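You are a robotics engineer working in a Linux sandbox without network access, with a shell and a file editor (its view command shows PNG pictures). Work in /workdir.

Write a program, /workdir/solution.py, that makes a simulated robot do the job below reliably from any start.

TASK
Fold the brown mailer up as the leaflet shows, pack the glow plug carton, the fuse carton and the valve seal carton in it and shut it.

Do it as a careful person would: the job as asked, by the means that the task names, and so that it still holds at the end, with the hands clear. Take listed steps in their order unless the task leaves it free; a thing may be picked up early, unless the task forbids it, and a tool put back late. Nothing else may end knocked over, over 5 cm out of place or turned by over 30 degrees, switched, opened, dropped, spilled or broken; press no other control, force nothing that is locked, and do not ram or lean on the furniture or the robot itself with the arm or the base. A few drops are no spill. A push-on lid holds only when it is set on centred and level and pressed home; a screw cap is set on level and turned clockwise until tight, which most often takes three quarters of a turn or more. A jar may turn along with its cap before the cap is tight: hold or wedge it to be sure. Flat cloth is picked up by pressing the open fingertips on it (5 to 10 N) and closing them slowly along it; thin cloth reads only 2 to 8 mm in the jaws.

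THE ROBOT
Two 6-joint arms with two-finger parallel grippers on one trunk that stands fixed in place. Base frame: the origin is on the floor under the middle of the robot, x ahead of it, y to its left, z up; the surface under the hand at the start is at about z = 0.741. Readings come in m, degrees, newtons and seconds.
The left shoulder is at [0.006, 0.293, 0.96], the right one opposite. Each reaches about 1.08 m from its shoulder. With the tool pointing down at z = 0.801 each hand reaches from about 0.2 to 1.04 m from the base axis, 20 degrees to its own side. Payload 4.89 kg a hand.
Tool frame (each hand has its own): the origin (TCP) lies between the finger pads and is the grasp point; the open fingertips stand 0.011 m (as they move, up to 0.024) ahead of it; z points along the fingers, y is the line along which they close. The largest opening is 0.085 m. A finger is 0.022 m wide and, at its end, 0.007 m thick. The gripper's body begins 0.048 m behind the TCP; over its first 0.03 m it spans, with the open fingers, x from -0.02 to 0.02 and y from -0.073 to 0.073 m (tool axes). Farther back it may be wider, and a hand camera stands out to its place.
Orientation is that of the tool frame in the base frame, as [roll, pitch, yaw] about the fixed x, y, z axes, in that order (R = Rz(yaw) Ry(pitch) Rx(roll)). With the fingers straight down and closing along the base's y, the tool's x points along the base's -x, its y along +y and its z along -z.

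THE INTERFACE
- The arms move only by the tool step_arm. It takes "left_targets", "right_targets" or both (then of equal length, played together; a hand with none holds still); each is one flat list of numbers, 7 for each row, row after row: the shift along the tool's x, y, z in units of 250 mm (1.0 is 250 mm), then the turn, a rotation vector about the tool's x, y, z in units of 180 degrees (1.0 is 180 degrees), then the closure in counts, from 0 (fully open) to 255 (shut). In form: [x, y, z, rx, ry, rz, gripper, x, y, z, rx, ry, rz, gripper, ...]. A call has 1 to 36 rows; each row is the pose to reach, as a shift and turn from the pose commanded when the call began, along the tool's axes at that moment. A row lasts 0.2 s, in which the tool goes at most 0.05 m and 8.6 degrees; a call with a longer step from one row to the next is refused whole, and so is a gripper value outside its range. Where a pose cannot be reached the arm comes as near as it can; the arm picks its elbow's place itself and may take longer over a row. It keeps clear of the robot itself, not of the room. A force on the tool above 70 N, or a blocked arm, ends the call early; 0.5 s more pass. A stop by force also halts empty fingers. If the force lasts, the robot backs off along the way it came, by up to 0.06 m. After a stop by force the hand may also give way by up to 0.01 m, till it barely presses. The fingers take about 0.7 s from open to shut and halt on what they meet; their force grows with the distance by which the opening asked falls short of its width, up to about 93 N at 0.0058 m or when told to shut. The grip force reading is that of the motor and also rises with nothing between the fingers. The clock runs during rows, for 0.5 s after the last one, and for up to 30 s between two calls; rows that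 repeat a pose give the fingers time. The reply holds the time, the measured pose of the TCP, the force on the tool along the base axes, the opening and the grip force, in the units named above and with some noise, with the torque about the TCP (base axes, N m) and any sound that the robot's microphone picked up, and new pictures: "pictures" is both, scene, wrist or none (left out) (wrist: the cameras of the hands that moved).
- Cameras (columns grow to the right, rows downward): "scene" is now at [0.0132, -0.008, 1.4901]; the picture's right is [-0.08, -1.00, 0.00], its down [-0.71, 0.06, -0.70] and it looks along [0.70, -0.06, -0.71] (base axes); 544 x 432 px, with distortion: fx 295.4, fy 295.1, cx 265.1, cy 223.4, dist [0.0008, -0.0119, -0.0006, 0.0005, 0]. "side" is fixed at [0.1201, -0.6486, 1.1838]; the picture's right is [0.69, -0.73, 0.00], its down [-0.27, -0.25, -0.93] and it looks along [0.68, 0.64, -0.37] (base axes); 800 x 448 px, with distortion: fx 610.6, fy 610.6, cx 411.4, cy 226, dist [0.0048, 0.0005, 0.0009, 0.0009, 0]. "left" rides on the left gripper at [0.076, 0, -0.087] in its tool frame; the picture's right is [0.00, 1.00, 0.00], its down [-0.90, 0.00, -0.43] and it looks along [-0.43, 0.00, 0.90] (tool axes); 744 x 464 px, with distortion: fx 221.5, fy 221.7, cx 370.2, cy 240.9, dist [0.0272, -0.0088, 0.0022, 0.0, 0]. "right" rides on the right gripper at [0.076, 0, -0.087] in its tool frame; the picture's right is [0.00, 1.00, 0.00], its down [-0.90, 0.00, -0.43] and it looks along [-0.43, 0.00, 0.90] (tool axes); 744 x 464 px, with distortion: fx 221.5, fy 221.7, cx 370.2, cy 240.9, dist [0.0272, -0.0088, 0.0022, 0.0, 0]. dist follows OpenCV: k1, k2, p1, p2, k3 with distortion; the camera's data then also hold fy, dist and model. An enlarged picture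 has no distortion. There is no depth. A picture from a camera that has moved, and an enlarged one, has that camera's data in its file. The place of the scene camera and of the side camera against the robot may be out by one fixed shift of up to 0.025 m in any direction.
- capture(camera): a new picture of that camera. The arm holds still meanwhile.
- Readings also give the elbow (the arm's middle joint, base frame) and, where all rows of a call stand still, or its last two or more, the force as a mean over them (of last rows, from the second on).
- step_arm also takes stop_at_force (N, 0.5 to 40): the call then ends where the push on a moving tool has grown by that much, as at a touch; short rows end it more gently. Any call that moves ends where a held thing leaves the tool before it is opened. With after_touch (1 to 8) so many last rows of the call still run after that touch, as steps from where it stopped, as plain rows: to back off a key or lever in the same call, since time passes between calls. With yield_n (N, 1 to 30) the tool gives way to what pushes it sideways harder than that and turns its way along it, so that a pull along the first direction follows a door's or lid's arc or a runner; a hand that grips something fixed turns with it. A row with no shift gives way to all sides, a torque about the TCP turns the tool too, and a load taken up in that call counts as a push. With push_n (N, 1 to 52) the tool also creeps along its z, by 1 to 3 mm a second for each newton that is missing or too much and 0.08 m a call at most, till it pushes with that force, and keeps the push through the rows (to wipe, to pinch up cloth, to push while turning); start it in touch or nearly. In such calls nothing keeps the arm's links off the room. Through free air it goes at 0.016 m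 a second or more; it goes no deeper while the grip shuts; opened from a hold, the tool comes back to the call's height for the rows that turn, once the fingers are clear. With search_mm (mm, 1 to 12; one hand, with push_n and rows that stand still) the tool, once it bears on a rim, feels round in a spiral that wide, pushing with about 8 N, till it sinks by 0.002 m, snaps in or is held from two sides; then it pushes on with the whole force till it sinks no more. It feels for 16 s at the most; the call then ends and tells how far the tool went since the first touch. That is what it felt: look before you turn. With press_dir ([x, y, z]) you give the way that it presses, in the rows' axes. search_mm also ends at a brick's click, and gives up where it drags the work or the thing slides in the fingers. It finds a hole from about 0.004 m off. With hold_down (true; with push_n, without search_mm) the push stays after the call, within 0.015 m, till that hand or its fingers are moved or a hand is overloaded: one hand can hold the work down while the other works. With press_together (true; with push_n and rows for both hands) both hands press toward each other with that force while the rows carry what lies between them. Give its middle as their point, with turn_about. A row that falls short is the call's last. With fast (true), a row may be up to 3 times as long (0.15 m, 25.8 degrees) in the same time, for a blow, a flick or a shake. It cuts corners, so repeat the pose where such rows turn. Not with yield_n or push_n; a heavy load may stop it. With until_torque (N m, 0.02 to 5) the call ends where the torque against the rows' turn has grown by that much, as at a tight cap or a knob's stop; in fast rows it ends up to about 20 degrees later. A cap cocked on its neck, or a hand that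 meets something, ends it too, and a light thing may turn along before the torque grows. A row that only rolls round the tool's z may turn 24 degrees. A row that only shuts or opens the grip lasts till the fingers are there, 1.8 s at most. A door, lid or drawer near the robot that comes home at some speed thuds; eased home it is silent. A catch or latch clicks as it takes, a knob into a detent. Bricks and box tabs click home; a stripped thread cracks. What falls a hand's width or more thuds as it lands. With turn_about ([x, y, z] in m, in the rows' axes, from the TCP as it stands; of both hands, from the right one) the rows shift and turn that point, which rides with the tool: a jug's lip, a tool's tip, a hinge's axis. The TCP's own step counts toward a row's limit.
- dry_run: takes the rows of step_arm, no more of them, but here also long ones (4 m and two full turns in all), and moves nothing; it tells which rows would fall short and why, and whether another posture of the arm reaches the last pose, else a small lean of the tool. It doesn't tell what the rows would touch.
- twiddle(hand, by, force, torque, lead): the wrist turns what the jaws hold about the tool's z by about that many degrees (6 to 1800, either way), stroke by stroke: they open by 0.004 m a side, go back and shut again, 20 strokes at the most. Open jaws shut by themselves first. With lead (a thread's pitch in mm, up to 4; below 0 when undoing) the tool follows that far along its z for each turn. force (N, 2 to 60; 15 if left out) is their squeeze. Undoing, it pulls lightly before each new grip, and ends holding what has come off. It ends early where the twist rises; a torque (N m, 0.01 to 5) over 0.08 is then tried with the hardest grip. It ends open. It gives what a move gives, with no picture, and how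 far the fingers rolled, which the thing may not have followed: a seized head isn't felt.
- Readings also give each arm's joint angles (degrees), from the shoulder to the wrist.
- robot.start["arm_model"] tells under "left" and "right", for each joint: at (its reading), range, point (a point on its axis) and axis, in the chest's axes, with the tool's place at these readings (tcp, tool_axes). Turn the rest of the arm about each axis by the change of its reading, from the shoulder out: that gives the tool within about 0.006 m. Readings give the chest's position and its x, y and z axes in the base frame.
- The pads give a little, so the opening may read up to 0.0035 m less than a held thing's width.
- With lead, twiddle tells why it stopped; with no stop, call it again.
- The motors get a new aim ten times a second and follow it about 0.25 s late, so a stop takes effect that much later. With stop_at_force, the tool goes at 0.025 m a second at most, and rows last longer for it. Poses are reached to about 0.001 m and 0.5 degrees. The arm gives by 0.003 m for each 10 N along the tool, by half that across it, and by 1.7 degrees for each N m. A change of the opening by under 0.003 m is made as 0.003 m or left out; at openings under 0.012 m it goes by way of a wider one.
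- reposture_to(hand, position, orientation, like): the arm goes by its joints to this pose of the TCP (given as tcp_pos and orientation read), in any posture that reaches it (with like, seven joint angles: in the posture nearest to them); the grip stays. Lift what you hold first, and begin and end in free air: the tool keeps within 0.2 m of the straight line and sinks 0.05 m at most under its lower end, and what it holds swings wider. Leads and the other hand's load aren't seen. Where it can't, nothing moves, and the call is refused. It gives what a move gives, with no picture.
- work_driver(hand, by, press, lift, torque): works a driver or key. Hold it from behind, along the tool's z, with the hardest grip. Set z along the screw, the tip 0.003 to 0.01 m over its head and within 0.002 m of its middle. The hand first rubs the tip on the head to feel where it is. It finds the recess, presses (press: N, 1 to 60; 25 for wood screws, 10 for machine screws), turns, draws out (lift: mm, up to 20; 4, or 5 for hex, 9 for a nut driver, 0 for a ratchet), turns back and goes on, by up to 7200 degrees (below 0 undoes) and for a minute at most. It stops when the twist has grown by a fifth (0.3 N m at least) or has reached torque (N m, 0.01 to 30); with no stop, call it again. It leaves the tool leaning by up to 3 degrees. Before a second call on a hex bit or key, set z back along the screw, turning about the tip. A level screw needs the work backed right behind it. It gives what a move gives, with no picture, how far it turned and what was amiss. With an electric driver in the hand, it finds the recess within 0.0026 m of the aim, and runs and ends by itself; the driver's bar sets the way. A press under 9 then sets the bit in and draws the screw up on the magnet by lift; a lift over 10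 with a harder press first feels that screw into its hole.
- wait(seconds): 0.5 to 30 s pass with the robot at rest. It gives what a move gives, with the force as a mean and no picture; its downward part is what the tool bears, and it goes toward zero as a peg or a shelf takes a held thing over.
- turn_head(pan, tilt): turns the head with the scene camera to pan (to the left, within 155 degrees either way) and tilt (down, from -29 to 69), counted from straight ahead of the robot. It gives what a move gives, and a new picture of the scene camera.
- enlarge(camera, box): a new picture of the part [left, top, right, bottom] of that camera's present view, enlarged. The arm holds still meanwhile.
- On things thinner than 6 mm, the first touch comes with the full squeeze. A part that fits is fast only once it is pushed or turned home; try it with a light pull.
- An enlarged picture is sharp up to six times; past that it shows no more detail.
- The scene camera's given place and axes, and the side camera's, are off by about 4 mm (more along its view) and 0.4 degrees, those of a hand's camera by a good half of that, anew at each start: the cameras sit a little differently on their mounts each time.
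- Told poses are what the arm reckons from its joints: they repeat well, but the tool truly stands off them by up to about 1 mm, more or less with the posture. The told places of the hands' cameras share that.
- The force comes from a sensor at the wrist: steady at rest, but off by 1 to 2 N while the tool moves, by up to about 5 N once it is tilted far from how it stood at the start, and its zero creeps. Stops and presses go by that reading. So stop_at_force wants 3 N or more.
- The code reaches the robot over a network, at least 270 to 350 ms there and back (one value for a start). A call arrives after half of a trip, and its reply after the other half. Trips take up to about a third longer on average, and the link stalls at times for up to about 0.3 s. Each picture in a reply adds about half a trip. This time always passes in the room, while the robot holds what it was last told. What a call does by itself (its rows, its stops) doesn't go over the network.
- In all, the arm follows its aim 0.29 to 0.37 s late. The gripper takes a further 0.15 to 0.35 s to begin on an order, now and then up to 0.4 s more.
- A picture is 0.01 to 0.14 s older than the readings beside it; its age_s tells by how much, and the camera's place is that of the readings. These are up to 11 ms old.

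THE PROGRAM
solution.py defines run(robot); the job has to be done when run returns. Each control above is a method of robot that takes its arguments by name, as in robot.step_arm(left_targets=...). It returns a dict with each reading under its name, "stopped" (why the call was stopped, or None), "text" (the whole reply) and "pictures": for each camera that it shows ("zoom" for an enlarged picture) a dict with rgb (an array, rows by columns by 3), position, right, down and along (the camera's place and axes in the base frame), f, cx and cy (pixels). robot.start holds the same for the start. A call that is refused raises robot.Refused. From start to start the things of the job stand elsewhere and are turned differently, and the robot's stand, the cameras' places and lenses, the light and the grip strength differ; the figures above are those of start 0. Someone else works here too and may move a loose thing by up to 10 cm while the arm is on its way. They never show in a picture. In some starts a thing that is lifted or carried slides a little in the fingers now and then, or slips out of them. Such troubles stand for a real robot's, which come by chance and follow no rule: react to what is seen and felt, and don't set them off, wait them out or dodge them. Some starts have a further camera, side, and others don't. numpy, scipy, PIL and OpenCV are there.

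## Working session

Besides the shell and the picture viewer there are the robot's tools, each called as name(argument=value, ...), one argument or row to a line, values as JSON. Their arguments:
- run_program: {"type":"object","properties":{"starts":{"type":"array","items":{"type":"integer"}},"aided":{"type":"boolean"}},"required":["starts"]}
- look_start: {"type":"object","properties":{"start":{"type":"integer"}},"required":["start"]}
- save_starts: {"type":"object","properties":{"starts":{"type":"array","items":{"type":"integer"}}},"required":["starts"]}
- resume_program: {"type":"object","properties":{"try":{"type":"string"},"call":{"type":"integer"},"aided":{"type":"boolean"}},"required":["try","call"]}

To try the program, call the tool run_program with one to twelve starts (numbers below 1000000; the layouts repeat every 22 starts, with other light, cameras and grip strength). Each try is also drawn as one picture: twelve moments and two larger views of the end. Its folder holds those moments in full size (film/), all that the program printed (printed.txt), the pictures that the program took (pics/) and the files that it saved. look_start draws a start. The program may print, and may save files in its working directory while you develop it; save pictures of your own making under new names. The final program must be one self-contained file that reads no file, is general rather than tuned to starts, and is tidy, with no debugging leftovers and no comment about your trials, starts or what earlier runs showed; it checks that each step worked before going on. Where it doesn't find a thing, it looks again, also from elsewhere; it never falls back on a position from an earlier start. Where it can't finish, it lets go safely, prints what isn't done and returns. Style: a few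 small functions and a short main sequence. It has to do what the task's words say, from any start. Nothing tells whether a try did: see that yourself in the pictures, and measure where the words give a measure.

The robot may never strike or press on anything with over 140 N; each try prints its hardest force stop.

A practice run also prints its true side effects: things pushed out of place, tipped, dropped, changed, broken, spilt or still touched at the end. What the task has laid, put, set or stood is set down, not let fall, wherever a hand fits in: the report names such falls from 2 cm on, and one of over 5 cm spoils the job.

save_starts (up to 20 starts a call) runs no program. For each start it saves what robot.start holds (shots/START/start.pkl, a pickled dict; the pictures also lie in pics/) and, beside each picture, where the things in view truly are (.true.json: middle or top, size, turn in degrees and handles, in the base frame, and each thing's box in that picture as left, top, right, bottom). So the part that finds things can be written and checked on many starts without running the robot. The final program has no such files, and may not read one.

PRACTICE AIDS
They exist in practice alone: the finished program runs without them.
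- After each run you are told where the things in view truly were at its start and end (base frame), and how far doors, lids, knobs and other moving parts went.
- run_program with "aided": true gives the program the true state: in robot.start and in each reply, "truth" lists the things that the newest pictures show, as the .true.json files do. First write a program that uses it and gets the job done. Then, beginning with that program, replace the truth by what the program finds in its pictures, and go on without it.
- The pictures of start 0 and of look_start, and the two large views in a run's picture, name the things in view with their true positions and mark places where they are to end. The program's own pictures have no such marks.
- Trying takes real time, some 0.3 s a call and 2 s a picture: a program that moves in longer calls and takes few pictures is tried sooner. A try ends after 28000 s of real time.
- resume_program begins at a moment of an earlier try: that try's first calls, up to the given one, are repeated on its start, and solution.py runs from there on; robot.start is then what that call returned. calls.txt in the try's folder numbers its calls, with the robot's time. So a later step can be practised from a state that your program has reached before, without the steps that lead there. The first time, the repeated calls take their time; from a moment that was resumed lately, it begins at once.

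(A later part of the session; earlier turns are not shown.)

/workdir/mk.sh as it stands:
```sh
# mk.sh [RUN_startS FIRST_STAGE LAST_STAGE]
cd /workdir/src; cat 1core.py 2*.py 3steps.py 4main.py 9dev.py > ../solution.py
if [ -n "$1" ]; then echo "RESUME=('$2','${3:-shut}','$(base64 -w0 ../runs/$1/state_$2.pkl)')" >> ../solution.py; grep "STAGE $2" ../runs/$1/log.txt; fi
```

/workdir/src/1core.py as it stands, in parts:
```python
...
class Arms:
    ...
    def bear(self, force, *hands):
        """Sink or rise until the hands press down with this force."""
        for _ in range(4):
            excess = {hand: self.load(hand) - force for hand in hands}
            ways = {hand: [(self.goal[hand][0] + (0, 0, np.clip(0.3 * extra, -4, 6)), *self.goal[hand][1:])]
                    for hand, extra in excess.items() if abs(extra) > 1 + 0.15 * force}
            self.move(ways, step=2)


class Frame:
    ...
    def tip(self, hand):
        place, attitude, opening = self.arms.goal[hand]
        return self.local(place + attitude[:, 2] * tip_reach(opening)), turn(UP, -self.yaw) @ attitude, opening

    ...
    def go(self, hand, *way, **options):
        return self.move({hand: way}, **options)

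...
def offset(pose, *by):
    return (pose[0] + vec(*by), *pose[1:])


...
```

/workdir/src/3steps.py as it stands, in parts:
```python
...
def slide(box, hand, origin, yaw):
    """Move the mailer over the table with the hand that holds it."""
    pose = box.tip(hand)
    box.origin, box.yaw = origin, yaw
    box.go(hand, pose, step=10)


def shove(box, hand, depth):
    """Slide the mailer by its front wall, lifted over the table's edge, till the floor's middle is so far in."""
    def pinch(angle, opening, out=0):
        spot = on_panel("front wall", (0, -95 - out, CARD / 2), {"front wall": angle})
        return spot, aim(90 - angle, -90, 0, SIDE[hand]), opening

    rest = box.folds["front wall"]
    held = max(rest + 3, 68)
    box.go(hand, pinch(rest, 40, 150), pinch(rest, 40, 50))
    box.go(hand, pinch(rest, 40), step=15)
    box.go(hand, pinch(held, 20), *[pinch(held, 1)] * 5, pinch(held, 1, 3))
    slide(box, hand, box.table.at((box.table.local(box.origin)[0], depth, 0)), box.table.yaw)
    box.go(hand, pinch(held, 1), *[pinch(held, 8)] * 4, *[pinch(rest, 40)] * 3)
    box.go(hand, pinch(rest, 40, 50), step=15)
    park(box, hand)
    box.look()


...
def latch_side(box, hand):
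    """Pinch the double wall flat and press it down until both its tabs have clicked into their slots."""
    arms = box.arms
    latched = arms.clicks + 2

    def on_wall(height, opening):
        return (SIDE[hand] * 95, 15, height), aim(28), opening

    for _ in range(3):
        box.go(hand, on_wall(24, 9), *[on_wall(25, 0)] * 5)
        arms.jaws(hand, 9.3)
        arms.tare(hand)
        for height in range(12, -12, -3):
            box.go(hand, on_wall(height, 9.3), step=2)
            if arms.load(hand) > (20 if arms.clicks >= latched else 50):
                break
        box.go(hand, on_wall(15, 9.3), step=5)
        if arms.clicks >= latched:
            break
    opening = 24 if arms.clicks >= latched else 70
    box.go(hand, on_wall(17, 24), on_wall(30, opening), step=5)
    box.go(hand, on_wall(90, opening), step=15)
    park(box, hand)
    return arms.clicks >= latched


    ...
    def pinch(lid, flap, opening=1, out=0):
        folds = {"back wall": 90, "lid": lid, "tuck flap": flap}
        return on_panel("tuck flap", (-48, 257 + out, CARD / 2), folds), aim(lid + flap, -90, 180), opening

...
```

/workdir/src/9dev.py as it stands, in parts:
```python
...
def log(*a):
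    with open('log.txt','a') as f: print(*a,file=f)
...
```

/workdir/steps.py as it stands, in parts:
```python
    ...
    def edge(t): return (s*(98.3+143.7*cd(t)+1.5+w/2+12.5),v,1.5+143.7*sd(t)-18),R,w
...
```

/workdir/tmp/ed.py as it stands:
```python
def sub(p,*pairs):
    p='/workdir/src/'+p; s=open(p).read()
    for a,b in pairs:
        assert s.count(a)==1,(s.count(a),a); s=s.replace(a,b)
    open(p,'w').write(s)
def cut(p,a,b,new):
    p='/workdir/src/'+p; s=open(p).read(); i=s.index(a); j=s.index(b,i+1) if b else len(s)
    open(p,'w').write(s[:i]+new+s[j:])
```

resume_program(
  try="069_start159",
  call=395,
  aided=true,
)

```text
start 159: the program ran to its end; ended at 848 s after 23 calls; force stops 0; side effects: post box right side is still touched; post box right inner is still touched; post glow is still touched; picture: runs/072_start159/film.png
truly, at the start (base frame, m): brown mailer middle [0.739, -0.081, 0.741], turned -77.0 degrees; glow plug carton middle [0.787, 0.293, 0.749], turned -56.0 degrees; brown mailer inside top [0.743, -0.08, 0.743], turned -77.0 degrees; fuse carton middle [0.971, -0.281, 0.749], turned 74.0 degrees; valve seal carton middle [0.954, -0.471, 0.749], turned -58.0 degrees; brown mailer left front ear middle [0.625, 0.016, 0.741], turned to -0.0 degrees (shut 90.0, open 0.0); brown mailer left inner wall middle [0.692, 0.122, 0.741], turned to 0.0 degrees (shut 90.0, open 0.0); brown mailer left wall top middle [0.701, 0.085, 0.741], turned to 0.0 degrees (shut 90.0, open 0.0); brown mailer left outer wall middle [0.709, 0.049, 0.741], turned to -0.0 degrees (shut 90.0, open 0.0); brown mailer right front ear middle [0.678, -0.218, 0.741], turned to -0.0 degrees (shut 90.0, open 0.0); brown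 mailer front wall middle [0.65, -0.101, 0.741], turned to 0.0 degrees (shut 90.0, open 0.0); brown mailer left back ear middle [0.799, 0.056, 0.741], turned to 0.0 degrees (shut 90.0, open 0.0); brown mailer right inner wall middle [0.785, -0.284, 0.741], turned to 0.0 degrees (shut 90.0, open 0.0); brown mailer right wall top middle [0.777, -0.248, 0.741], turned to 0.0 degrees (shut 90.0, open 0.0); brown mailer right outer wall middle [0.768, -0.211, 0.741], turned to -0.0 degrees (shut 90.0, open 0.0); brown mailer back wall middle [0.828, -0.061, 0.741], turned to -0.0 degrees (shut 90.0, open 0.0)
truly, at the end (base frame, m): brown mailer middle [0.686, -0.068, 0.742], turned -90.0 degrees; glow plug carton middle [0.677, -0.102, 0.769], turned -96.0 degrees; brown mailer inside top [0.69, -0.068, 0.743], turned -90.0 degrees; fuse carton middle [0.689, -0.115, 0.752], turned -3.0 degrees; valve seal carton middle [0.688, -0.054, 0.752], turned -2.0 degrees; brown mailer right wall top middle [0.686, -0.163, 0.811], turned to 78.0 degrees (shut 90.0, open 0.0); brown mailer right front ear middle [0.654, -0.163, 0.775], turned to 89.5 degrees (shut 90.0, open 0.0); brown mailer right inner wall middle [0.686, -0.16, 0.778], turned to 102.3 degrees (shut 90.0, open 0.0); brown mailer right outer wall middle [0.686, -0.166, 0.776], turned to 89.8 degrees (shut 90.0, open 0.0); brown mailer right back ear middle [0.717, -0.163, 0.775], turned to 89.5 degrees (shut 90.0, open 0.0); brown mailer front wall middle [0.63, -0.067, 0.776], turned to 89.4 degrees (shut 90.0, open 0.0); brown mailer right lid wing middle [0.744, -0.181, 0.865], turned to 1.2 degrees (shut 90.0, open 0.0); brown mailer back wall middle [0.743, -0.068, 0.776], turned to 89.3 degrees (shut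 90.0, open 0.0); brown mailer lid middle [0.745, -0.068, 0.865], turned to -1.1 degrees (shut 90.0, open 0.0); brown mailer left inner wall middle [0.687, 0.024, 0.777], turned to 91.2 degrees (shut 90.0, open 0.0); brown mailer left front ear middle [0.655, 0.028, 0.775], turned to 89.5 degrees (shut 90.0, open 0.0)
truly, parts that move: brown mailer left front ear turns from 90 (shut) to 0 (open) degrees: -0 at the start, -0 to 150.5 on the way, 89.5 at the end; brown mailer left inner wall turns from 90 (shut) to 0 (open) degrees: 0 at the start, 0 to 109.5 on the way, 91.2 at the end; brown mailer left wall top turns from 90 (shut) to 0 (open) degrees: 0 at the start, 0 to 91.3 on the way, 88.2 at the end; brown mailer left outer wall turns from 90 (shut) to 0 (open) degrees: -0 at the start, -0 to 90.3 on the way, 89.6 at the end; brown mailer right front ear turns from 90 (shut) to 0 (open) degrees: -0 at the start, -0 to 150.5 on the way, 89.5 at the end; brown mailer front wall turns from 90 (shut) to 0 (open) degrees: 0 at the start, -3.8 to 133.6 on the way, 89.4 at the end; brown mailer left back ear turns from 90 (shut) to 0 (open) degrees: 0 at the start, -22.9 to 150.7 on the way, 89.5 at the end; brown mailer right inner wall turns from 90 (shut) to 0 (open) degrees: 0 at the start, 0 to 123.4 on the way, 102.3 at the end
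gripped [array([-38.,   3.,  10.]), array([39.,  1., 10.]), array([  0., -14.,  27.])] [ 1.7 -0.2  1.7] {'rwt': 72, 'lwt': 72}
lifted [array([-38.,   2.,  10.]), array([39.,  1., 10.]), array([  1., -15.,  28.])] [-0.3  0.  -1.9] {'rwt': 74, 'lwt': 72}
slid [array([-38.,   1.,  10.]), array([38.,  1., 10.]), array([ -0., -15.,  28.])] [-0.5  0.9 -2.5] {'rwt': 75, 'lwt': 74}
back [array([-38.,   3.,  10.]), array([39.,  1., 10.]), array([  0., -14.,  28.])] [-0.4  0.4 -2.1] {'rwt': 74, 'lwt': 73}
down [array([-38.,   3.,  10.]), array([39.,  1., 10.]), array([  0., -14.,  27.])] [-3.2 -0.2  5. ] {'rwt': 72, 'lwt': 72}
slid [array([-14.,   2.,  10.]), array([47.,  3., 10.]), array([34., -9., 28.])] [ 1.2 -2.   3. ] {'rwt': 72}
back [array([-14.,   2.,  10.]), array([47.,  3., 10.]), array([34., -9., 27.])] [-0.9  2.5  2.8] {'rwt': 72}
None 418 [0. 0. 0.] l=-1 tf=0 llw=0 rlw=0
```

```bash
cd /workdir && python3 - <<'EOF'
import sys; sys.path.insert(0,'tmp')
from ed import *
sub('3steps.py',('''    """Move the mailer over the table with the hand that holds it."""
    pose = box.tip(hand)
    box.origin, box.yaw = origin, yaw
    box.go(hand, pose, step=10)
''','''    """Move the mailer with the hand that holds it, lifted a little so that it neither catches nor judders."""
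    pose = box.tip(hand)
    box.go(hand, offset(pose, 0, 0, 4), step=2)
    box.origin, box.yaw = origin, yaw
    box.go(hand, offset(pose, 0, 0, 4), offset(pose, 0, 0, 3), pose, step=10)
'''),(', pinch(held, 1, 3))',')'),('Slide the mailer by its front wall, lifted over the table\'s edge, till the floor\'s middle is so far in.','Slide the mailer by its front wall till the floor\'s middle is so far from the table\'s edge.'))
EOF
cat > tmp/lt.py <<'EOF'
import sys,glob,re
for f in sorted(glob.glob('/workdir/runs/'+sys.argv[1]+'/log.txt')):
    out=[]; prev=None
    L=[l for l in open(f) if 'latch_side<' in l and 'park<' not in l]
    for h in 'rl':
        o=[]; lastg=0; k=0
        for l in L:
            m=re.findall(r'\| '+h+r' \[([^\]]*)\] F\[([^\]]*)\] w([\d.]+) g(\d+)',l)
            if not m: continue
            p=[float(x) for x in m[0][0].split()]; F=[int(x) for x in m[0][1].split()]; w=float(m[0][2]); g=int(m[0][3])
            if abs(p[1]-15)>5 or p[2]>27: continue
            if p[2]>20.5 and F[2]<5: o.append(f'[{w}/{g}]')
            if 'click' in l: o.append('c'*l.count('click')+f'@{F[2]}')
        out.append(h+':'+''.join(o))
    if L: print(f.split('/')[-2][:3],f.split('/')[-2][9:],*out)
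EOF
python3 tmp/lt.py '0[56]*'
```

```text
060 133 r:[9.3/50][10.2/0]cc@6 l:[9.3/65][9.9/2]cc@6
060 134 r:[9.4/46][10.1/1]cc@6 l:[9.4/32][9.7/3]cc@9
061 135 r:[9.2/65][9.6/1]cc@0 l:[9.2/39][9.9/1]cc@5
061 138 r:[9.9/1]cc@5 l:[14.3/1]cc@8
061 139 r:[9.3/52][9.6/0]cc@6 l:[9.3/32][15.4/0]cc@7
061 146 r:[9.7/15][9.9/2]cc@8 l:[17.6/16][10.8/3][9.7/24][9.7/9]cc@18
067 136 r:[9.3/58][10.5/1]cc@22 l:[16.4/34][9.3/58][9.9/1]cc@8
067 139 r:[9.6/12][9.9/1]cc@8 l:[9.3/17][9.6/2]cc@7
067 146 r:[16.4/18][15.5/13][9.9/18][10.4/2]cc@9 l:[9.2/21][9.7/1]cc@4
067 148 r:[9.2/58][10.0/0]cc@4 l:[9.2/44][10.0/0]cc@6
069 154 r:[18.3/34][18.0/32][9.3/28][9.6/2]cc@6 l:cc@15
069 159 r:[9.2/24][13.6/13][9.6/26][10.4/2]cc@29 l:[21.6/21][19.2/22][9.6/23][10.4/1]cc@10
069 162 r:cc@11 l:[9.2/62][9.5/2]cc@9
069 163 r:[9.2/22][9.2/3]cc@8 l:[9.2/74]cc@-2[9.9/2]
069 164 r:[9.2/46][10.4/1]cc@5 l:[9.2/29][9.6/2]cc@8
069 167 r:[9.4/68][9.7/0]cc@7 l:[9.7/18][9.7/3]cc@7
```

```bash
cd /workdir && python3 - <<'EOF'
import sys; sys.path.insert(0,'tmp')
from ed import *
sub('3steps.py',('''    for _ in range(3):
        box.go(hand, on_wall(24, 9)''','''    for _ in range(4):
        box.go(hand, on_wall(24, 9)'''),('range(12, -12, -3)','range(11, -12, -4)'),('(20 if arms.clicks','(35 if arms.clicks'))
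EOF
sh mk.sh
```

```text
(no output)
```

run_program(
  starts=[169,171,172,173,174,175,165,166],
  aided=true,
)

```text
start 169: the program ran to its end; ended at 886 s after 416 calls; force stops 0; side effects: none; picture: runs/073_start169/film.png
truly, at the start (base frame, m): brown mailer middle [0.763, -0.167, 0.744], turned -86.0 degrees; glow plug carton middle [0.783, 0.22, 0.752], turned 109.0 degrees; brown mailer inside top [0.767, -0.166, 0.746], turned -86.0 degrees; fuse carton middle [0.9, -0.389, 0.751], turned 21.0 degrees; valve seal carton middle [0.72, -0.479, 0.752], turned -54.0 degrees; brown mailer left inner wall middle [0.75, 0.041, 0.744], turned to 0.0 degrees (shut 90.0, open 0.0); brown mailer left front ear middle [0.666, -0.052, 0.744], turned to -0.0 degrees (shut 90.0, open 0.0); brown mailer left wall top middle [0.752, 0.004, 0.744], turned to 0.0 degrees (shut 90.0, open 0.0); brown mailer right inner wall middle [0.776, -0.374, 0.744], turned to 0.0 degrees (shut 90.0, open 0.0); brown mailer left outer wall middle [0.755, -0.034, 0.744], turned to -0.0 degrees (shut 90.0, open 0.0); brown mailer right wall top middle [0.774, -0.337, 0.744], turned to 0.0 degrees (shut 90.0, open 0.0); brown mailer right front ear middle [0.681, -0.292, 0.744], turned to -0.0 degrees (shut 90.0, open 0.0); brown mailer right outer wall middle [0.772, -0.299, 0.744], turned to -0.0 degrees (shut 90.0, open 0.0); brown mailer left back ear middle [0.845, -0.041, 0.744], turned to 0.0 degrees (shut 90.0, open 0.0); brown mailer front wall middle [0.673, -0.172, 0.744], turned to 0.0 degrees (shut 90.0, open 0.0); brown mailer right back ear middle [0.86, -0.281, 0.744], turned to 0.0 degrees (shut 90.0, open 0.0)
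truly, at the end (base frame, m): brown mailer middle [0.713, 0.164, 0.744], turned -90.0 degrees; glow plug carton middle [0.701, 0.163, 0.773], turned 91.0 degrees; brown mailer inside top [0.717, 0.164, 0.746], turned -90.0 degrees; fuse carton middle [0.715, 0.125, 0.754], turned 0.0 degrees; valve seal carton middle [0.714, 0.198, 0.755], turned 0.0 degrees; brown mailer left wall top middle [0.713, 0.259, 0.813], turned to 92.3 degrees (shut 90.0, open 0.0); brown mailer right wall top middle [0.714, 0.068, 0.813], turned to 91.5 degrees (shut 90.0, open 0.0); brown mailer left front ear middle [0.681, 0.258, 0.778], turned to 89.5 degrees (shut 90.0, open 0.0); brown mailer left outer wall middle [0.713, 0.262, 0.779], turned to 89.6 degrees (shut 90.0, open 0.0); brown mailer right front ear middle [0.682, 0.068, 0.778], turned to 89.5 degrees (shut 90.0, open 0.0); brown mailer right outer wall middle [0.714, 0.065, 0.779], turned to 89.6 degrees (shut 90.0, open 0.0); brown mailer left inner wall middle [0.713, 0.255, 0.779], turned to 87.1 degrees (shut 90.0, open 0.0); brown mailer left lid wing middle [0.714, 0.246, 0.786], turned to 99.9 degrees (shut 90.0, open 0.0); brown mailer right inner wall middle [0.714, 0.072, 0.779], turned to 87.9 degrees (shut 90.0, open 0.0); brown mailer right lid wing middle [0.716, 0.08, 0.786], turned to 98.1 degrees (shut 90.0, open 0.0); brown mailer left back ear middle [0.743, 0.259, 0.777], turned to 89.5 degrees (shut 90.0, open 0.0)
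truly, parts that move: brown mailer left inner wall turns from 90 (shut) to 0 (open) degrees: 0 at the start, 0 to 108.9 on the way, 87.1 at the end; brown mailer left front ear turns from 90 (shut) to 0 (open) degrees: -0 at the start, -0 to 150.9 on the way, 89.5 at the end; brown mailer left wall top turns from 90 (shut) to 0 (open) degrees: 0 at the start, 0 to 94.4 on the way, 92.3 at the end; brown mailer right inner wall turns from 90 (shut) to 0 (open) degrees: 0 at the start, 0 to 109.5 on the way, 87.9 at the end; brown mailer left outer wall turns from 90 (shut) to 0 (open) degrees: -0 at the start, -0 to 91 on the way, 89.6 at the end; brown mailer right wall top turns from 90 (shut) to 0 (open) degrees: 0 at the start, 0 to 94.8 on the way, 91.5 at the end; brown mailer right front ear turns from 90 (shut) to 0 (open) degrees: -0 at the start, -0 to 150.8 on the way, 89.5 at the end; brown mailer right outer wall turns from 90 (shut) to 0 (open) degrees: -0 at the start, -0 to 90.3 on the way, 89.6 at the end
shut 416 [1.1 1.4 0.8]

start 171: the program ran to its end; ended at 875 s after 424 calls; force stops 0; side effects: none; picture: runs/073_start171/film.png
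truly, at the start (base frame, m): brown mailer middle [0.74, -0.241, 0.75], turned -109.0 degrees; glow plug carton middle [0.772, 0.214, 0.757], turned 146.0 degrees; brown mailer inside top [0.744, -0.242, 0.751], turned -109.0 degrees; fuse carton middle [0.642, -0.569, 0.757], turned -132.0 degrees; valve seal carton middle [0.81, -0.537, 0.756], turned 123.0 degrees; brown mailer right inner wall middle [0.672, -0.437, 0.75], turned to 0.0 degrees (shut 90.0, open 0.0); brown mailer right wall top middle [0.684, -0.402, 0.75], turned to 0.0 degrees (shut 90.0, open 0.0); brown mailer right outer wall middle [0.697, -0.366, 0.75], turned to -0.0 degrees (shut 90.0, open 0.0); brown mailer right front ear middle [0.616, -0.325, 0.75], turned to -0.0 degrees (shut 90.0, open 0.0); brown mailer right back ear middle [0.786, -0.383, 0.75], turned to 0.0 degrees (shut 90.0, open 0.0); brown mailer left front ear middle [0.694, -0.098, 0.75], turned to -0.0 degrees (shut 90.0, open 0.0); brown mailer front wall middle [0.654, -0.211, 0.75], turned to 0.0 degrees (shut 90.0, open 0.0); brown mailer right lid wing middle [0.874, -0.406, 0.75], turned to 0.0 degrees (shut 90.0, open 0.0); brown mailer back wall middle [0.826, -0.27, 0.75], turned to -0.0 degrees (shut 90.0, open 0.0); brown mailer left inner wall middle [0.807, -0.044, 0.75], turned to 0.0 degrees (shut 90.0, open 0.0); brown mailer left wall top middle [0.795, -0.079, 0.75], turned to 0.0 degrees (shut 90.0, open 0.0)
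truly, at the end (base frame, m): brown mailer middle [0.697, 0.164, 0.75], turned -90.0 degrees; glow plug carton middle [0.684, 0.164, 0.776], turned 90.0 degrees; brown mailer inside top [0.701, 0.164, 0.751], turned -90.0 degrees; fuse carton middle [0.699, 0.128, 0.76], turned -180.0 degrees; valve seal carton middle [0.701, 0.201, 0.759], turned 180.0 degrees; brown mailer left wall top middle [0.697, 0.26, 0.819], turned to 90.6 degrees (shut 90.0, open 0.0); brown mailer right wall top middle [0.697, 0.069, 0.819], turned to 91.0 degrees (shut 90.0, open 0.0); brown mailer left front ear middle [0.665, 0.259, 0.783], turned to 89.5 degrees (shut 90.0, open 0.0); brown mailer left outer wall middle [0.697, 0.263, 0.785], turned to 89.6 degrees (shut 90.0, open 0.0); brown mailer right front ear middle [0.666, 0.069, 0.783], turned to 89.5 degrees (shut 90.0, open 0.0); brown mailer right outer wall middle [0.697, 0.066, 0.785], turned to 89.6 degrees (shut 90.0, open 0.0); brown mailer left inner wall middle [0.697, 0.256, 0.785], turned to 88.8 degrees (shut 90.0, open 0.0); brown mailer left lid wing middle [0.698, 0.248, 0.791], turned to 98.2 degrees (shut 90.0, open 0.0); brown mailer right inner wall middle [0.697, 0.073, 0.785], turned to 88.4 degrees (shut 90.0, open 0.0); brown mailer right lid wing middle [0.699, 0.081, 0.791], turned to 98.1 degrees (shut 90.0, open 0.0); brown mailer left back ear middle [0.728, 0.26, 0.783], turned to 89.5 degrees (shut 90.0, open 0.0)
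truly, parts that move: brown mailer right inner wall turns from 90 (shut) to 0 (open) degrees: 0 at the start, 0 to 109.9 on the way, 88.4 at the end; brown mailer right wall top turns from 90 (shut) to 0 (open) degrees: 0 at the start, 0 to 94 on the way, 91 at the end; brown mailer right outer wall turns from 90 (shut) to 0 (open) degrees: -0 at the start, -0 to 90.3 on the way, 89.6 at the end; brown mailer right front ear turns from 90 (shut) to 0 (open) degrees: -0 at the start, -0 to 150.2 on the way, 89.5 at the end; brown mailer right back ear turns from 90 (shut) to 0 (open) degrees: 0 at the start, -20.4 to 151.6 on the way, 89.5 at the end; brown mailer left front ear turns from 90 (shut) to 0 (open) degrees: -0 at the start, -0 to 150.2 on the way, 89.5 at the end; brown mailer front wall turns from 90 (shut) to 0 (open) degrees: 0 at the start, -3.9 to 133.4 on the way, 89.3 at the end; brown mailer right lid wing turns from 90 (shut) to 0 (open) degrees: 0 at the start, 0 to 168 on the way, 98.1 at the end
shut 424 [1.2 1.2 0.5]

start 172: the program ran to its end; ended at 943 s after 468 calls; force stops 0; side effects: none; picture: runs/073_start172/film.png
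truly, at the start (base frame, m): brown mailer middle [0.732, -0.018, 0.734], turned -78.0 degrees; glow plug carton middle [0.792, 0.327, 0.741], turned 47.0 degrees; brown mailer inside top [0.736, -0.017, 0.735], turned -78.0 degrees; fuse carton middle [0.952, -0.18, 0.74], turned -32.0 degrees; valve seal carton middle [0.854, -0.315, 0.741], turned 163.0 degrees; brown mailer left inner wall middle [0.687, 0.185, 0.734], turned to 0.0 degrees (shut 90.0, open 0.0); brown mailer left wall top middle [0.695, 0.149, 0.734], turned to 0.0 degrees (shut 90.0, open 0.0); brown mailer left front ear middle [0.619, 0.08, 0.734], turned to -0.0 degrees (shut 90.0, open 0.0); brown mailer left outer wall middle [0.704, 0.112, 0.734], turned to -0.0 degrees (shut 90.0, open 0.0); brown mailer right inner wall middle [0.777, -0.221, 0.734], turned to 0.0 degrees (shut 90.0, open 0.0); brown mailer right wall top middle [0.769, -0.185, 0.734], turned to 0.0 degrees (shut 90.0, open 0.0); brown mailer left back ear middle [0.794, 0.119, 0.734], turned to 0.0 degrees (shut 90.0, open 0.0); brown mailer right front ear middle [0.67, -0.154, 0.734], turned to -0.0 degrees (shut 90.0, open 0.0); brown mailer right outer wall middle [0.761, -0.148, 0.734], turned to -0.0 degrees (shut 90.0, open 0.0); brown mailer front wall middle [0.643, -0.037, 0.734], turned to 0.0 degrees (shut 90.0, open 0.0)
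truly, at the end (base frame, m): brown mailer middle [0.69, 0.164, 0.734], turned -90.0 degrees; glow plug carton middle [0.678, 0.164, 0.762], turned -90.0 degrees; brown mailer inside top [0.694, 0.164, 0.735], turned -90.0 degrees; fuse carton middle [0.693, 0.126, 0.743], turned 0.0 degrees; valve seal carton middle [0.691, 0.2, 0.744], turned 180.0 degrees; brown mailer left wall top middle [0.691, 0.259, 0.803], turned to 92.5 degrees (shut 90.0, open 0.0); brown mailer right wall top middle [0.69, 0.069, 0.803], turned to 89.2 degrees (shut 90.0, open 0.0); brown mailer left front ear middle [0.659, 0.259, 0.767], turned to 89.5 degrees (shut 90.0, open 0.0); brown mailer left outer wall middle [0.691, 0.263, 0.769], turned to 89.6 degrees (shut 90.0, open 0.0); brown mailer right front ear middle [0.658, 0.069, 0.767], turned to 89.5 degrees (shut 90.0, open 0.0); brown mailer right outer wall middle [0.69, 0.066, 0.769], turned to 89.6 degrees (shut 90.0, open 0.0); brown mailer left inner wall middle [0.691, 0.256, 0.769], turned to 87.0 degrees (shut 90.0, open 0.0); brown mailer left lid wing middle [0.692, 0.248, 0.775], turned to 97.5 degrees (shut 90.0, open 0.0); brown mailer right inner wall middle [0.69, 0.073, 0.769], turned to 90.2 degrees (shut 90.0, open 0.0); brown mailer right lid wing middle [0.691, 0.08, 0.775], turned to 97.0 degrees (shut 90.0, open 0.0); brown mailer left back ear middle [0.721, 0.259, 0.767], turned to 89.5 degrees (shut 90.0, open 0.0)
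truly, parts that move: brown mailer left inner wall turns from 90 (shut) to 0 (open) degrees: 0 at the start, 0 to 108.8 on the way, 87 at the end; brown mailer left wall top turns from 90 (shut) to 0 (open) degrees: 0 at the start, 0 to 94.6 on the way, 92.5 at the end; brown mailer left front ear turns from 90 (shut) to 0 (open) degrees: -0 at the start, -0 to 151.8 on the way, 89.5 at the end; brown mailer left outer wall turns from 90 (shut) to 0 (open) degrees: -0 at the start, -0 to 90.4 on the way, 89.6 at the end; brown mailer right inner wall turns from 90 (shut) to 0 (open) degrees: 0 at the start, 0 to 109.6 on the way, 90.2 at the end; brown mailer right wall top turns from 90 (shut) to 0 (open) degrees: 0 at the start, 0 to 92.8 on the way, 89.2 at the end; brown mailer left back ear turns from 90 (shut) to 0 (open) degrees: 0 at the start, -20.6 to 151.8 on the way, 89.5 at the end; brown mailer right front ear turns from 90 (shut) to 0 (open) degrees: -0 at the start, -0 to 149.8 on the way, 89.5 at the end
shut 468 [1.5 1.2 0.7] tf=83

start 173: the program ran to its end; ended at 920 s after 448 calls; force stops 0; side effects: none; picture: runs/073_start173/film.png
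truly, at the start (base frame, m): brown mailer middle [0.776, -0.209, 0.731], turned -97.0 degrees; glow plug carton middle [0.943, 0.173, 0.739], turned -61.0 degrees; brown mailer inside top [0.78, -0.21, 0.733], turned -97.0 degrees; fuse carton middle [0.907, -0.453, 0.738], turned 67.0 degrees; valve seal carton middle [0.917, -0.569, 0.738], turned 129.0 degrees; brown mailer left front ear middle [0.701, -0.079, 0.731], turned to -0.0 degrees (shut 90.0, open 0.0); brown mailer right front ear middle [0.672, -0.318, 0.731], turned to -0.0 degrees (shut 90.0, open 0.0); brown mailer left inner wall middle [0.801, -0.003, 0.731], turned to 0.0 degrees (shut 90.0, open 0.0); brown mailer left wall top middle [0.796, -0.04, 0.731], turned to 0.0 degrees (shut 90.0, open 0.0); brown mailer left outer wall middle [0.792, -0.077, 0.731], turned to -0.0 degrees (shut 90.0, open 0.0); brown mailer front wall middle [0.686, -0.198, 0.731], turned to 0.0 degrees (shut 90.0, open 0.0); brown mailer right inner wall middle [0.751, -0.416, 0.731], turned to 0.0 degrees (shut 90.0, open 0.0); brown mailer right wall top middle [0.755, -0.379, 0.731], turned to 0.0 degrees (shut 90.0, open 0.0); brown mailer right outer wall middle [0.76, -0.341, 0.731], turned to -0.0 degrees (shut 90.0, open 0.0)
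truly, at the end (base frame, m): brown mailer middle [0.755, 0.159, 0.731], turned -90.0 degrees; glow plug carton middle [0.741, 0.156, 0.758], turned -89.0 degrees; fuse carton middle [0.757, 0.119, 0.741], turned 0.0 degrees; valve seal carton middle [0.757, 0.195, 0.741], turned 180.0 degrees; brown mailer left wall top middle [0.755, 0.254, 0.8], turned to 92.5 degrees (shut 90.0, open 0.0); brown mailer right wall top middle [0.755, 0.063, 0.801], turned to 89.5 degrees (shut 90.0, open 0.0); brown mailer left front ear middle [0.723, 0.254, 0.765], turned to 89.5 degrees (shut 90.0, open 0.0); brown mailer left outer wall middle [0.755, 0.257, 0.766], turned to 89.6 degrees (shut 90.0, open 0.0); brown mailer right front ear middle [0.723, 0.063, 0.765], turned to 89.5 degrees (shut 90.0, open 0.0); brown mailer right outer wall middle [0.755, 0.06, 0.766], turned to 89.6 degrees (shut 90.0, open 0.0); brown mailer left inner wall middle [0.755, 0.25, 0.766], turned to 86.9 degrees (shut 90.0, open 0.0); brown mailer left lid wing middle [0.756, 0.242, 0.773], turned to 98.0 degrees (shut 90.0, open 0.0); brown mailer right inner wall middle [0.755, 0.067, 0.767], turned to 89.9 degrees (shut 90.0, open 0.0); brown mailer right lid wing middle [0.757, 0.076, 0.773], turned to 99.3 degrees (shut 90.0, open 0.0); brown mailer left back ear middle [0.785, 0.254, 0.764], turned to 89.5 degrees (shut 90.0, open 0.0); brown mailer right back ear middle [0.786, 0.064, 0.764], turned to 89.5 degrees (shut 90.0, open 0.0)
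truly, parts that move: brown mailer left front ear turns from 90 (shut) to 0 (open) degrees: -0 at the start, -0 to 148.3 on the way, 89.5 at the end; brown mailer right front ear turns from 90 (shut) to 0 (open) degrees: -0 at the start, -0 to 146.5 on the way, 89.5 at the end; brown mailer left inner wall turns from 90 (shut) to 0 (open) degrees: 0 at the start, 0 to 110.3 on the way, 86.9 at the end; brown mailer left wall top turns from 90 (shut) to 0 (open) degrees: 0 at the start, 0 to 94.8 on the way, 92.5 at the end; brown mailer left outer wall turns from 90 (shut) to 0 (open) degrees: -0 at the start, -0 to 91 on the way, 89.6 at the end; brown mailer front wall turns from 90 (shut) to 0 (open) degrees: 0 at the start, -3.5 to 124.4 on the way, 89.3 at the end; brown mailer right inner wall turns from 90 (shut) to 0 (open) degrees: 0 at the start, 0 to 110.7 on the way, 89.9 at the end; brown mailer right wall top turns from 90 (shut) to 0 (open) degrees: 0 at the start, 0 to 93.2 on the way, 89.5 at the end
shut 448 [1.3 1.9 0.5] tf=83

start 174: the program ran to its end; ended at 1001 s after 467 calls; force stops 0; side effects: none; picture: runs/073_start174/film.png
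truly, at the start (base frame, m): brown mailer middle [0.74, -0.03, 0.737], turned -93.0 degrees; glow plug carton middle [0.949, 0.365, 0.745], turned -24.0 degrees; brown mailer inside top [0.744, -0.03, 0.739], turned -93.0 degrees; fuse carton middle [0.952, -0.38, 0.743], turned -20.0 degrees; valve seal carton middle [1.042, -0.184, 0.745], turned 166.0 degrees; brown mailer left inner wall middle [0.752, 0.178, 0.737], turned to 0.0 degrees (shut 90.0, open 0.0); brown mailer left wall top middle [0.75, 0.141, 0.737], turned to 0.0 degrees (shut 90.0, open 0.0); brown mailer left outer wall middle [0.748, 0.103, 0.737], turned to -0.0 degrees (shut 90.0, open 0.0); brown mailer right inner wall middle [0.729, -0.237, 0.737], turned to 0.0 degrees (shut 90.0, open 0.0); brown mailer right wall top middle [0.731, -0.2, 0.737], turned to 0.0 degrees (shut 90.0, open 0.0); brown mailer left front ear middle [0.658, 0.095, 0.737], turned to -0.0 degrees (shut 90.0, open 0.0); brown mailer right outer wall middle [0.733, -0.162, 0.737], turned to -0.0 degrees (shut 90.0, open 0.0); brown mailer left back ear middle [0.837, 0.085, 0.737], turned to 0.0 degrees (shut 90.0, open 0.0); brown mailer right front ear middle [0.644, -0.145, 0.737], turned to -0.0 degrees (shut 90.0, open 0.0); brown mailer right back ear middle [0.823, -0.154, 0.737], turned to 0.0 degrees (shut 90.0, open 0.0); brown mailer left lid wing middle [0.927, 0.073, 0.737], turned to 0.0 degrees (shut 90.0, open 0.0)
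truly, at the end (base frame, m): brown mailer middle [0.776, 0.159, 0.737], turned -90.0 degrees; glow plug carton middle [0.763, 0.161, 0.766], turned -90.0 degrees; brown mailer inside top [0.78, 0.159, 0.739], turned -90.0 degrees; fuse carton middle [0.779, 0.12, 0.746], turned 0.0 degrees; valve seal carton middle [0.777, 0.196, 0.748], turned 180.0 degrees; brown mailer left wall top middle [0.775, 0.254, 0.806], turned to 92.7 degrees (shut 90.0, open 0.0); brown mailer right wall top middle [0.776, 0.064, 0.806], turned to 91.9 degrees (shut 90.0, open 0.0); brown mailer left front ear middle [0.743, 0.254, 0.771], turned to 89.5 degrees (shut 90.0, open 0.0); brown mailer left outer wall middle [0.775, 0.258, 0.772], turned to 89.6 degrees (shut 90.0, open 0.0); brown mailer right front ear middle [0.745, 0.064, 0.771], turned to 89.5 degrees (shut 90.0, open 0.0); brown mailer right outer wall middle [0.776, 0.061, 0.772], turned to 89.6 degrees (shut 90.0, open 0.0); brown mailer left inner wall middle [0.775, 0.251, 0.772], turned to 86.7 degrees (shut 90.0, open 0.0); brown mailer left lid wing middle [0.777, 0.242, 0.779], turned to 98.5 degrees (shut 90.0, open 0.0); brown mailer right inner wall middle [0.776, 0.068, 0.772], turned to 87.5 degrees (shut 90.0, open 0.0); brown mailer right lid wing middle [0.778, 0.076, 0.779], turned to 98.7 degrees (shut 90.0, open 0.0); brown mailer left back ear middle [0.806, 0.254, 0.77], turned to 89.5 degrees (shut 90.0, open 0.0)
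truly, parts that move: brown mailer left inner wall turns from 90 (shut) to 0 (open) degrees: 0 at the start, 0 to 108.3 on the way, 86.7 at the end; brown mailer left wall top turns from 90 (shut) to 0 (open) degrees: 0 at the start, 0 to 94.8 on the way, 92.7 at the end; brown mailer left outer wall turns from 90 (shut) to 0 (open) degrees: -0 at the start, -0 to 90.3 on the way, 89.6 at the end; brown mailer right inner wall turns from 90 (shut) to 0 (open) degrees: 0 at the start, 0 to 110.3 on the way, 87.5 at the end; brown mailer right wall top turns from 90 (shut) to 0 (open) degrees: 0 at the start, 0 to 94.8 on the way, 91.9 at the end; brown mailer left front ear turns from 90 (shut) to 0 (open) degrees: -0 at the start, -0 to 150.4 on the way, 89.5 at the end; brown mailer right outer wall turns from 90 (shut) to 0 (open) degrees: -0 at the start, -0 to 90.3 on the way, 89.6 at the end; brown mailer left back ear turns from 90 (shut) to 0 (open) degrees: 0 at the start, -22 to 151.7 on the way, 89.5 at the end
shut 467 [1.5 1.7 0.6]

start 175: the program ran to its end; ended at 1024 s after 498 calls; force stops 0; side effects: none; picture: runs/073_start175/film.png
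truly, at the start (base frame, m): brown mailer middle [0.759, -0.09, 0.746], turned -64.0 degrees; glow plug carton middle [0.7, 0.256, 0.754], turned -106.0 degrees; brown mailer inside top [0.762, -0.088, 0.748], turned -64.0 degrees; fuse carton middle [0.728, -0.357, 0.752], turned -170.0 degrees; valve seal carton middle [1.036, -0.225, 0.753], turned -25.0 degrees; brown mailer right front ear middle [0.73, -0.237, 0.746], turned to -0.0 degrees (shut 90.0, open 0.0); brown mailer right inner wall middle [0.849, -0.278, 0.746], turned to 0.0 degrees (shut 90.0, open 0.0); brown mailer right wall top middle [0.833, -0.244, 0.746], turned to 0.0 degrees (shut 90.0, open 0.0); brown mailer left inner wall middle [0.668, 0.097, 0.746], turned to 0.0 degrees (shut 90.0, open 0.0); brown mailer right outer wall middle [0.816, -0.21, 0.746], turned to -0.0 degrees (shut 90.0, open 0.0); brown mailer left wall top middle [0.684, 0.064, 0.746], turned to 0.0 degrees (shut 90.0, open 0.0); brown mailer front wall middle [0.677, -0.13, 0.746], turned to 0.0 degrees (shut 90.0, open 0.0); brown mailer left outer wall middle [0.701, 0.03, 0.746], turned to -0.0 degrees (shut 90.0, open 0.0); brown mailer left back ear middle [0.787, 0.057, 0.746], turned to 0.0 degrees (shut 90.0, open 0.0); brown mailer left front ear middle [0.626, -0.021, 0.746], turned to -0.0 degrees (shut 90.0, open 0.0); brown mailer left lid wing middle [0.872, 0.09, 0.746], turned to 0.0 degrees (shut 90.0, open 0.0)
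truly, at the end (base frame, m): brown mailer middle [0.731, 0.17, 0.746], turned -90.0 degrees; glow plug carton middle [0.716, 0.171, 0.773], turned 91.0 degrees; brown mailer inside top [0.735, 0.17, 0.748], turned -90.0 degrees; fuse carton middle [0.732, 0.132, 0.755], turned -180.0 degrees; valve seal carton middle [0.732, 0.207, 0.756], turned 0.0 degrees; brown mailer left wall top middle [0.73, 0.266, 0.815], turned to 92.2 degrees (shut 90.0, open 0.0); brown mailer right wall top middle [0.731, 0.075, 0.815], turned to 94.5 degrees (shut 90.0, open 0.0); brown mailer left front ear middle [0.699, 0.265, 0.78], turned to 89.5 degrees (shut 90.0, open 0.0); brown mailer left outer wall middle [0.73, 0.269, 0.781], turned to 89.6 degrees (shut 90.0, open 0.0); brown mailer right front ear middle [0.699, 0.075, 0.78], turned to 89.5 degrees (shut 90.0, open 0.0); brown mailer right outer wall middle [0.731, 0.072, 0.781], turned to 89.6 degrees (shut 90.0, open 0.0); brown mailer left inner wall middle [0.73, 0.262, 0.781], turned to 87.2 degrees (shut 90.0, open 0.0); brown mailer left lid wing middle [0.732, 0.253, 0.788], turned to 99.9 degrees (shut 90.0, open 0.0); brown mailer right inner wall middle [0.731, 0.079, 0.781], turned to 84.9 degrees (shut 90.0, open 0.0); brown mailer right lid wing middle [0.733, 0.087, 0.788], turned to 97.9 degrees (shut 90.0, open 0.0); brown mailer left back ear middle [0.761, 0.266, 0.779], turned to 89.5 degrees (shut 90.0, open 0.0)
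truly, parts that move: brown mailer right front ear turns from 90 (shut) to 0 (open) degrees: -0 at the start, -0 to 150.4 on the way, 89.5 at the end; brown mailer right inner wall turns from 90 (shut) to 0 (open) degrees: 0 at the start, 0 to 109.4 on the way, 84.9 at the end; brown mailer right wall top turns from 90 (shut) to 0 (open) degrees: 0 at the start, 0 to 94.5 on the way, 94.5 at the end; brown mailer left inner wall turns from 90 (shut) to 0 (open) degrees: 0 at the start, 0 to 107.5 on the way, 87.2 at the end; brown mailer right outer wall turns from 90 (shut) to 0 (open) degrees: -0 at the start, -0 to 90.4 on the way, 89.6 at the end; brown mailer left wall top turns from 90 (shut) to 0 (open) degrees: 0 at the start, 0 to 94.4 on the way, 92.2 at the end; brown mailer front wall turns from 90 (shut) to 0 (open) degrees: 0 at the start, -3.5 to 131.6 on the way, 89.5 at the end; brown mailer left outer wall turns from 90 (shut) to 0 (open) degrees: -0 at the start, -0 to 90.3 on the way, 89.6 at the end
shut 498 [1.1 1.8 0.7]

start 165: the program ran to its end; ended at 945 s after 463 calls; force stops 0; side effects: none; picture: runs/073_start165/film.png
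truly, at the start (base frame, m): brown mailer middle [0.723, 0.068, 0.749], turned -90.0 degrees; glow plug carton middle [0.931, 0.284, 0.757], turned 4.0 degrees; brown mailer inside top [0.727, 0.068, 0.75], turned -90.0 degrees; fuse carton middle [0.776, -0.338, 0.755], turned -60.0 degrees; valve seal carton middle [0.628, -0.256, 0.756], turned -49.0 degrees; brown mailer left inner wall middle [0.724, 0.276, 0.749], turned to 0.0 degrees (shut 90.0, open 0.0); brown mailer left front ear middle [0.634, 0.188, 0.749], turned to -0.0 degrees (shut 90.0, open 0.0); brown mailer left wall top middle [0.723, 0.239, 0.749], turned to 0.0 degrees (shut 90.0, open 0.0); brown mailer left outer wall middle [0.723, 0.201, 0.749], turned to -0.0 degrees (shut 90.0, open 0.0); brown mailer left back ear middle [0.813, 0.188, 0.749], turned to 0.0 degrees (shut 90.0, open 0.0); brown mailer front wall middle [0.632, 0.068, 0.749], turned to 0.0 degrees (shut 90.0, open 0.0); brown mailer right front ear middle [0.632, -0.052, 0.749], turned to -0.0 degrees (shut 90.0, open 0.0); brown mailer right inner wall middle [0.722, -0.14, 0.749], turned to 0.0 degrees (shut 90.0, open 0.0); brown mailer right wall top middle [0.722, -0.103, 0.749], turned to 0.0 degrees (shut 90.0, open 0.0); brown mailer right outer wall middle [0.722, -0.065, 0.749], turned to -0.0 degrees (shut 90.0, open 0.0); brown mailer left lid wing middle [0.903, 0.18, 0.749], turned to 0.0 degrees (shut 90.0, open 0.0)
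truly, at the end (base frame, m): brown mailer middle [0.672, 0.17, 0.749], turned -90.0 degrees; glow plug carton middle [0.659, 0.172, 0.778], turned -90.0 degrees; brown mailer inside top [0.676, 0.17, 0.75], turned -90.0 degrees; fuse carton middle [0.675, 0.13, 0.758], turned 0.0 degrees; valve seal carton middle [0.676, 0.204, 0.759], turned -1.0 degrees; brown mailer right wall top middle [0.672, 0.075, 0.818], turned to 87.5 degrees (shut 90.0, open 0.0); brown mailer left wall top middle [0.672, 0.266, 0.818], turned to 90.9 degrees (shut 90.0, open 0.0); brown mailer left front ear middle [0.641, 0.265, 0.782], turned to 89.5 degrees (shut 90.0, open 0.0); brown mailer right front ear middle [0.64, 0.075, 0.782], turned to 89.5 degrees (shut 90.0, open 0.0); brown mailer left outer wall middle [0.672, 0.269, 0.784], turned to 89.6 degrees (shut 90.0, open 0.0); brown mailer right outer wall middle [0.672, 0.072, 0.784], turned to 89.6 degrees (shut 90.0, open 0.0); brown mailer right inner wall middle [0.672, 0.079, 0.784], turned to 91.9 degrees (shut 90.0, open 0.0); brown mailer left inner wall middle [0.672, 0.262, 0.784], turned to 88.5 degrees (shut 90.0, open 0.0); brown mailer left lid wing middle [0.674, 0.254, 0.79], turned to 97.8 degrees (shut 90.0, open 0.0); brown mailer right lid wing middle [0.674, 0.087, 0.79], turned to 97.7 degrees (shut 90.0, open 0.0); brown mailer left back ear middle [0.703, 0.265, 0.781], turned to 89.5 degrees (shut 90.0, open 0.0)
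truly, parts that move: brown mailer left inner wall turns from 90 (shut) to 0 (open) degrees: 0 at the start, 0 to 109.8 on the way, 88.5 at the end; brown mailer left front ear turns from 90 (shut) to 0 (open) degrees: -0 at the start, -0.4 to 150.3 on the way, 89.5 at the end; brown mailer left wall top turns from 90 (shut) to 0 (open) degrees: 0 at the start, 0 to 96.2 on the way, 90.9 at the end; brown mailer left outer wall turns from 90 (shut) to 0 (open) degrees: -0 at the start, -0 to 90.3 on the way, 89.6 at the end; brown mailer left back ear turns from 90 (shut) to 0 (open) degrees: 0 at the start, -22.7 to 150.3 on the way, 89.5 at the end; brown mailer front wall turns from 90 (shut) to 0 (open) degrees: 0 at the start, -3.7 to 134.4 on the way, 89.3 at the end; brown mailer right front ear turns from 90 (shut) to 0 (open) degrees: -0 at the start, -0.4 to 150.5 on the way, 89.5 at the end; brown mailer right inner wall turns from 90 (shut) to 0 (open) degrees: 0 at the start, 0 to 111 on the way, 91.9 at the end
shut 463 [2.1 1.5 0.8] tf=83

start 166: the program ran to its end; ended at 359 s after 161 calls; force stops 1, the hardest at 70 N; side effects: none; picture: runs/073_start166/film.png
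truly, at the start (base frame, m): brown mailer middle [0.759, -0.114, 0.737], turned -104.0 degrees; glow plug carton middle [0.75, 0.249, 0.744], turned -100.0 degrees; brown mailer inside top [0.762, -0.115, 0.738], turned -104.0 degrees; fuse carton middle [0.71, -0.464, 0.743], turned 113.0 degrees; valve seal carton middle [0.843, -0.417, 0.744], turned 62.0 degrees; brown mailer right inner wall middle [0.707, -0.316, 0.737], turned to 0.0 degrees (shut 90.0, open 0.0); brown mailer right wall top middle [0.716, -0.28, 0.737], turned to 0.0 degrees (shut 90.0, open 0.0); brown mailer left front ear middle [0.701, 0.024, 0.737], turned to -0.0 degrees (shut 90.0, open 0.0); brown mailer right front ear middle [0.642, -0.209, 0.737], turned to -0.0 degrees (shut 90.0, open 0.0); brown mailer right outer wall middle [0.726, -0.243, 0.737], turned to -0.0 degrees (shut 90.0, open 0.0); brown mailer left inner wall middle [0.81, 0.087, 0.737], turned to 0.0 degrees (shut 90.0, open 0.0); brown mailer left wall top middle [0.801, 0.051, 0.737], turned to 0.0 degrees (shut 90.0, open 0.0); brown mailer left outer wall middle [0.791, 0.014, 0.737], turned to -0.0 degrees (shut 90.0, open 0.0); brown mailer front wall middle [0.671, -0.092, 0.737], turned to 0.0 degrees (shut 90.0, open 0.0); brown mailer right back ear middle [0.816, -0.253, 0.737], turned to 0.0 degrees (shut 90.0, open 0.0)
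truly, at the end (base frame, m): brown mailer middle [0.604, -0.068, 0.785], turned -93.0 degrees; glow plug carton middle [0.75, 0.249, 0.744], turned -100.0 degrees; brown mailer inside top [0.607, -0.068, 0.783], turned -93.0 degrees; fuse carton middle [0.71, -0.464, 0.743], turned 113.0 degrees; valve seal carton middle [0.843, -0.417, 0.744], turned 62.0 degrees; brown mailer left inner wall middle [0.671, 0.112, 0.822], turned to 0.7 degrees (shut 90.0, open 0.0); brown mailer left wall top middle [0.65, 0.085, 0.809], turned to 0.9 degrees (shut 90.0, open 0.0); brown mailer left front ear middle [0.616, 0.032, 0.85], turned to 77.8 degrees (shut 90.0, open 0.0); brown mailer right inner wall middle [0.595, -0.276, 0.786], turned to -0.0 degrees (shut 90.0, open 0.0); brown mailer left outer wall middle [0.628, 0.056, 0.796], turned to 39.0 degrees (shut 90.0, open 0.0); brown mailer right wall top middle [0.597, -0.239, 0.786], turned to 0.6 degrees (shut 90.0, open 0.0); brown mailer right front ear middle [0.608, -0.168, 0.85], turned to 78.6 degrees (shut 90.0, open 0.0); brown mailer right outer wall middle [0.598, -0.201, 0.786], turned to 0.1 degrees (shut 90.0, open 0.0); brown mailer left back ear middle [0.671, 0.029, 0.762], turned to 77.9 degrees (shut 90.0, open 0.0); brown mailer front wall middle [0.591, -0.067, 0.863], turned to 61.5 degrees (shut 90.0, open 0.0); brown mailer right back ear middle [0.663, -0.171, 0.762], turned to 78.6 degrees (shut 90.0, open 0.0)
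truly, parts that move: brown mailer right inner wall turns from 90 (shut) to 0 (open) degrees: 0 at the start, 0 to 0 on the way, -0 at the end; brown mailer right wall top turns from 90 (shut) to 0 (open) degrees: 0 at the start, 0 to 0.9 on the way, 0.6 at the end; brown mailer left front ear turns from 90 (shut) to 0 (open) degrees: -0 at the start, -0.5 to 150.5 on the way, 77.8 at the end; brown mailer right front ear turns from 90 (shut) to 0 (open) degrees: -0 at the start, -0.5 to 151.7 on the way, 78.6 at the end; brown mailer right outer wall turns from 90 (shut) to 0 (open) degrees: -0 at the start, -0 to 0.1 on the way, 0.1 at the end; brown mailer left inner wall turns from 90 (shut) to 0 (open) degrees: 0 at the start, 0 to 0.7 on the way, 0.7 at the end; brown mailer left wall top turns from 90 (shut) to 0 (open) degrees: 0 at the start, 0 to 1 on the way, 0.9 at the end; brown mailer left outer wall turns from 90 (shut) to 0 (open) degrees: -0 at the start, -0 to 88.5 on the way, 39 at the end
Trying again, since a hand met something in its way.
Not done: folding the mailer, packing the cartons, shutting the mailer (the mailer is not to be seen).
prepare_sides 161 [17.  71.8  0.6] fw=53 bw=55 l=73 tf=-4 lfe=29 lbe=47 low=51 lwt=0 liw=0 rfe=29 rbe=71 rwt=0 riw=0 rlw=64
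```

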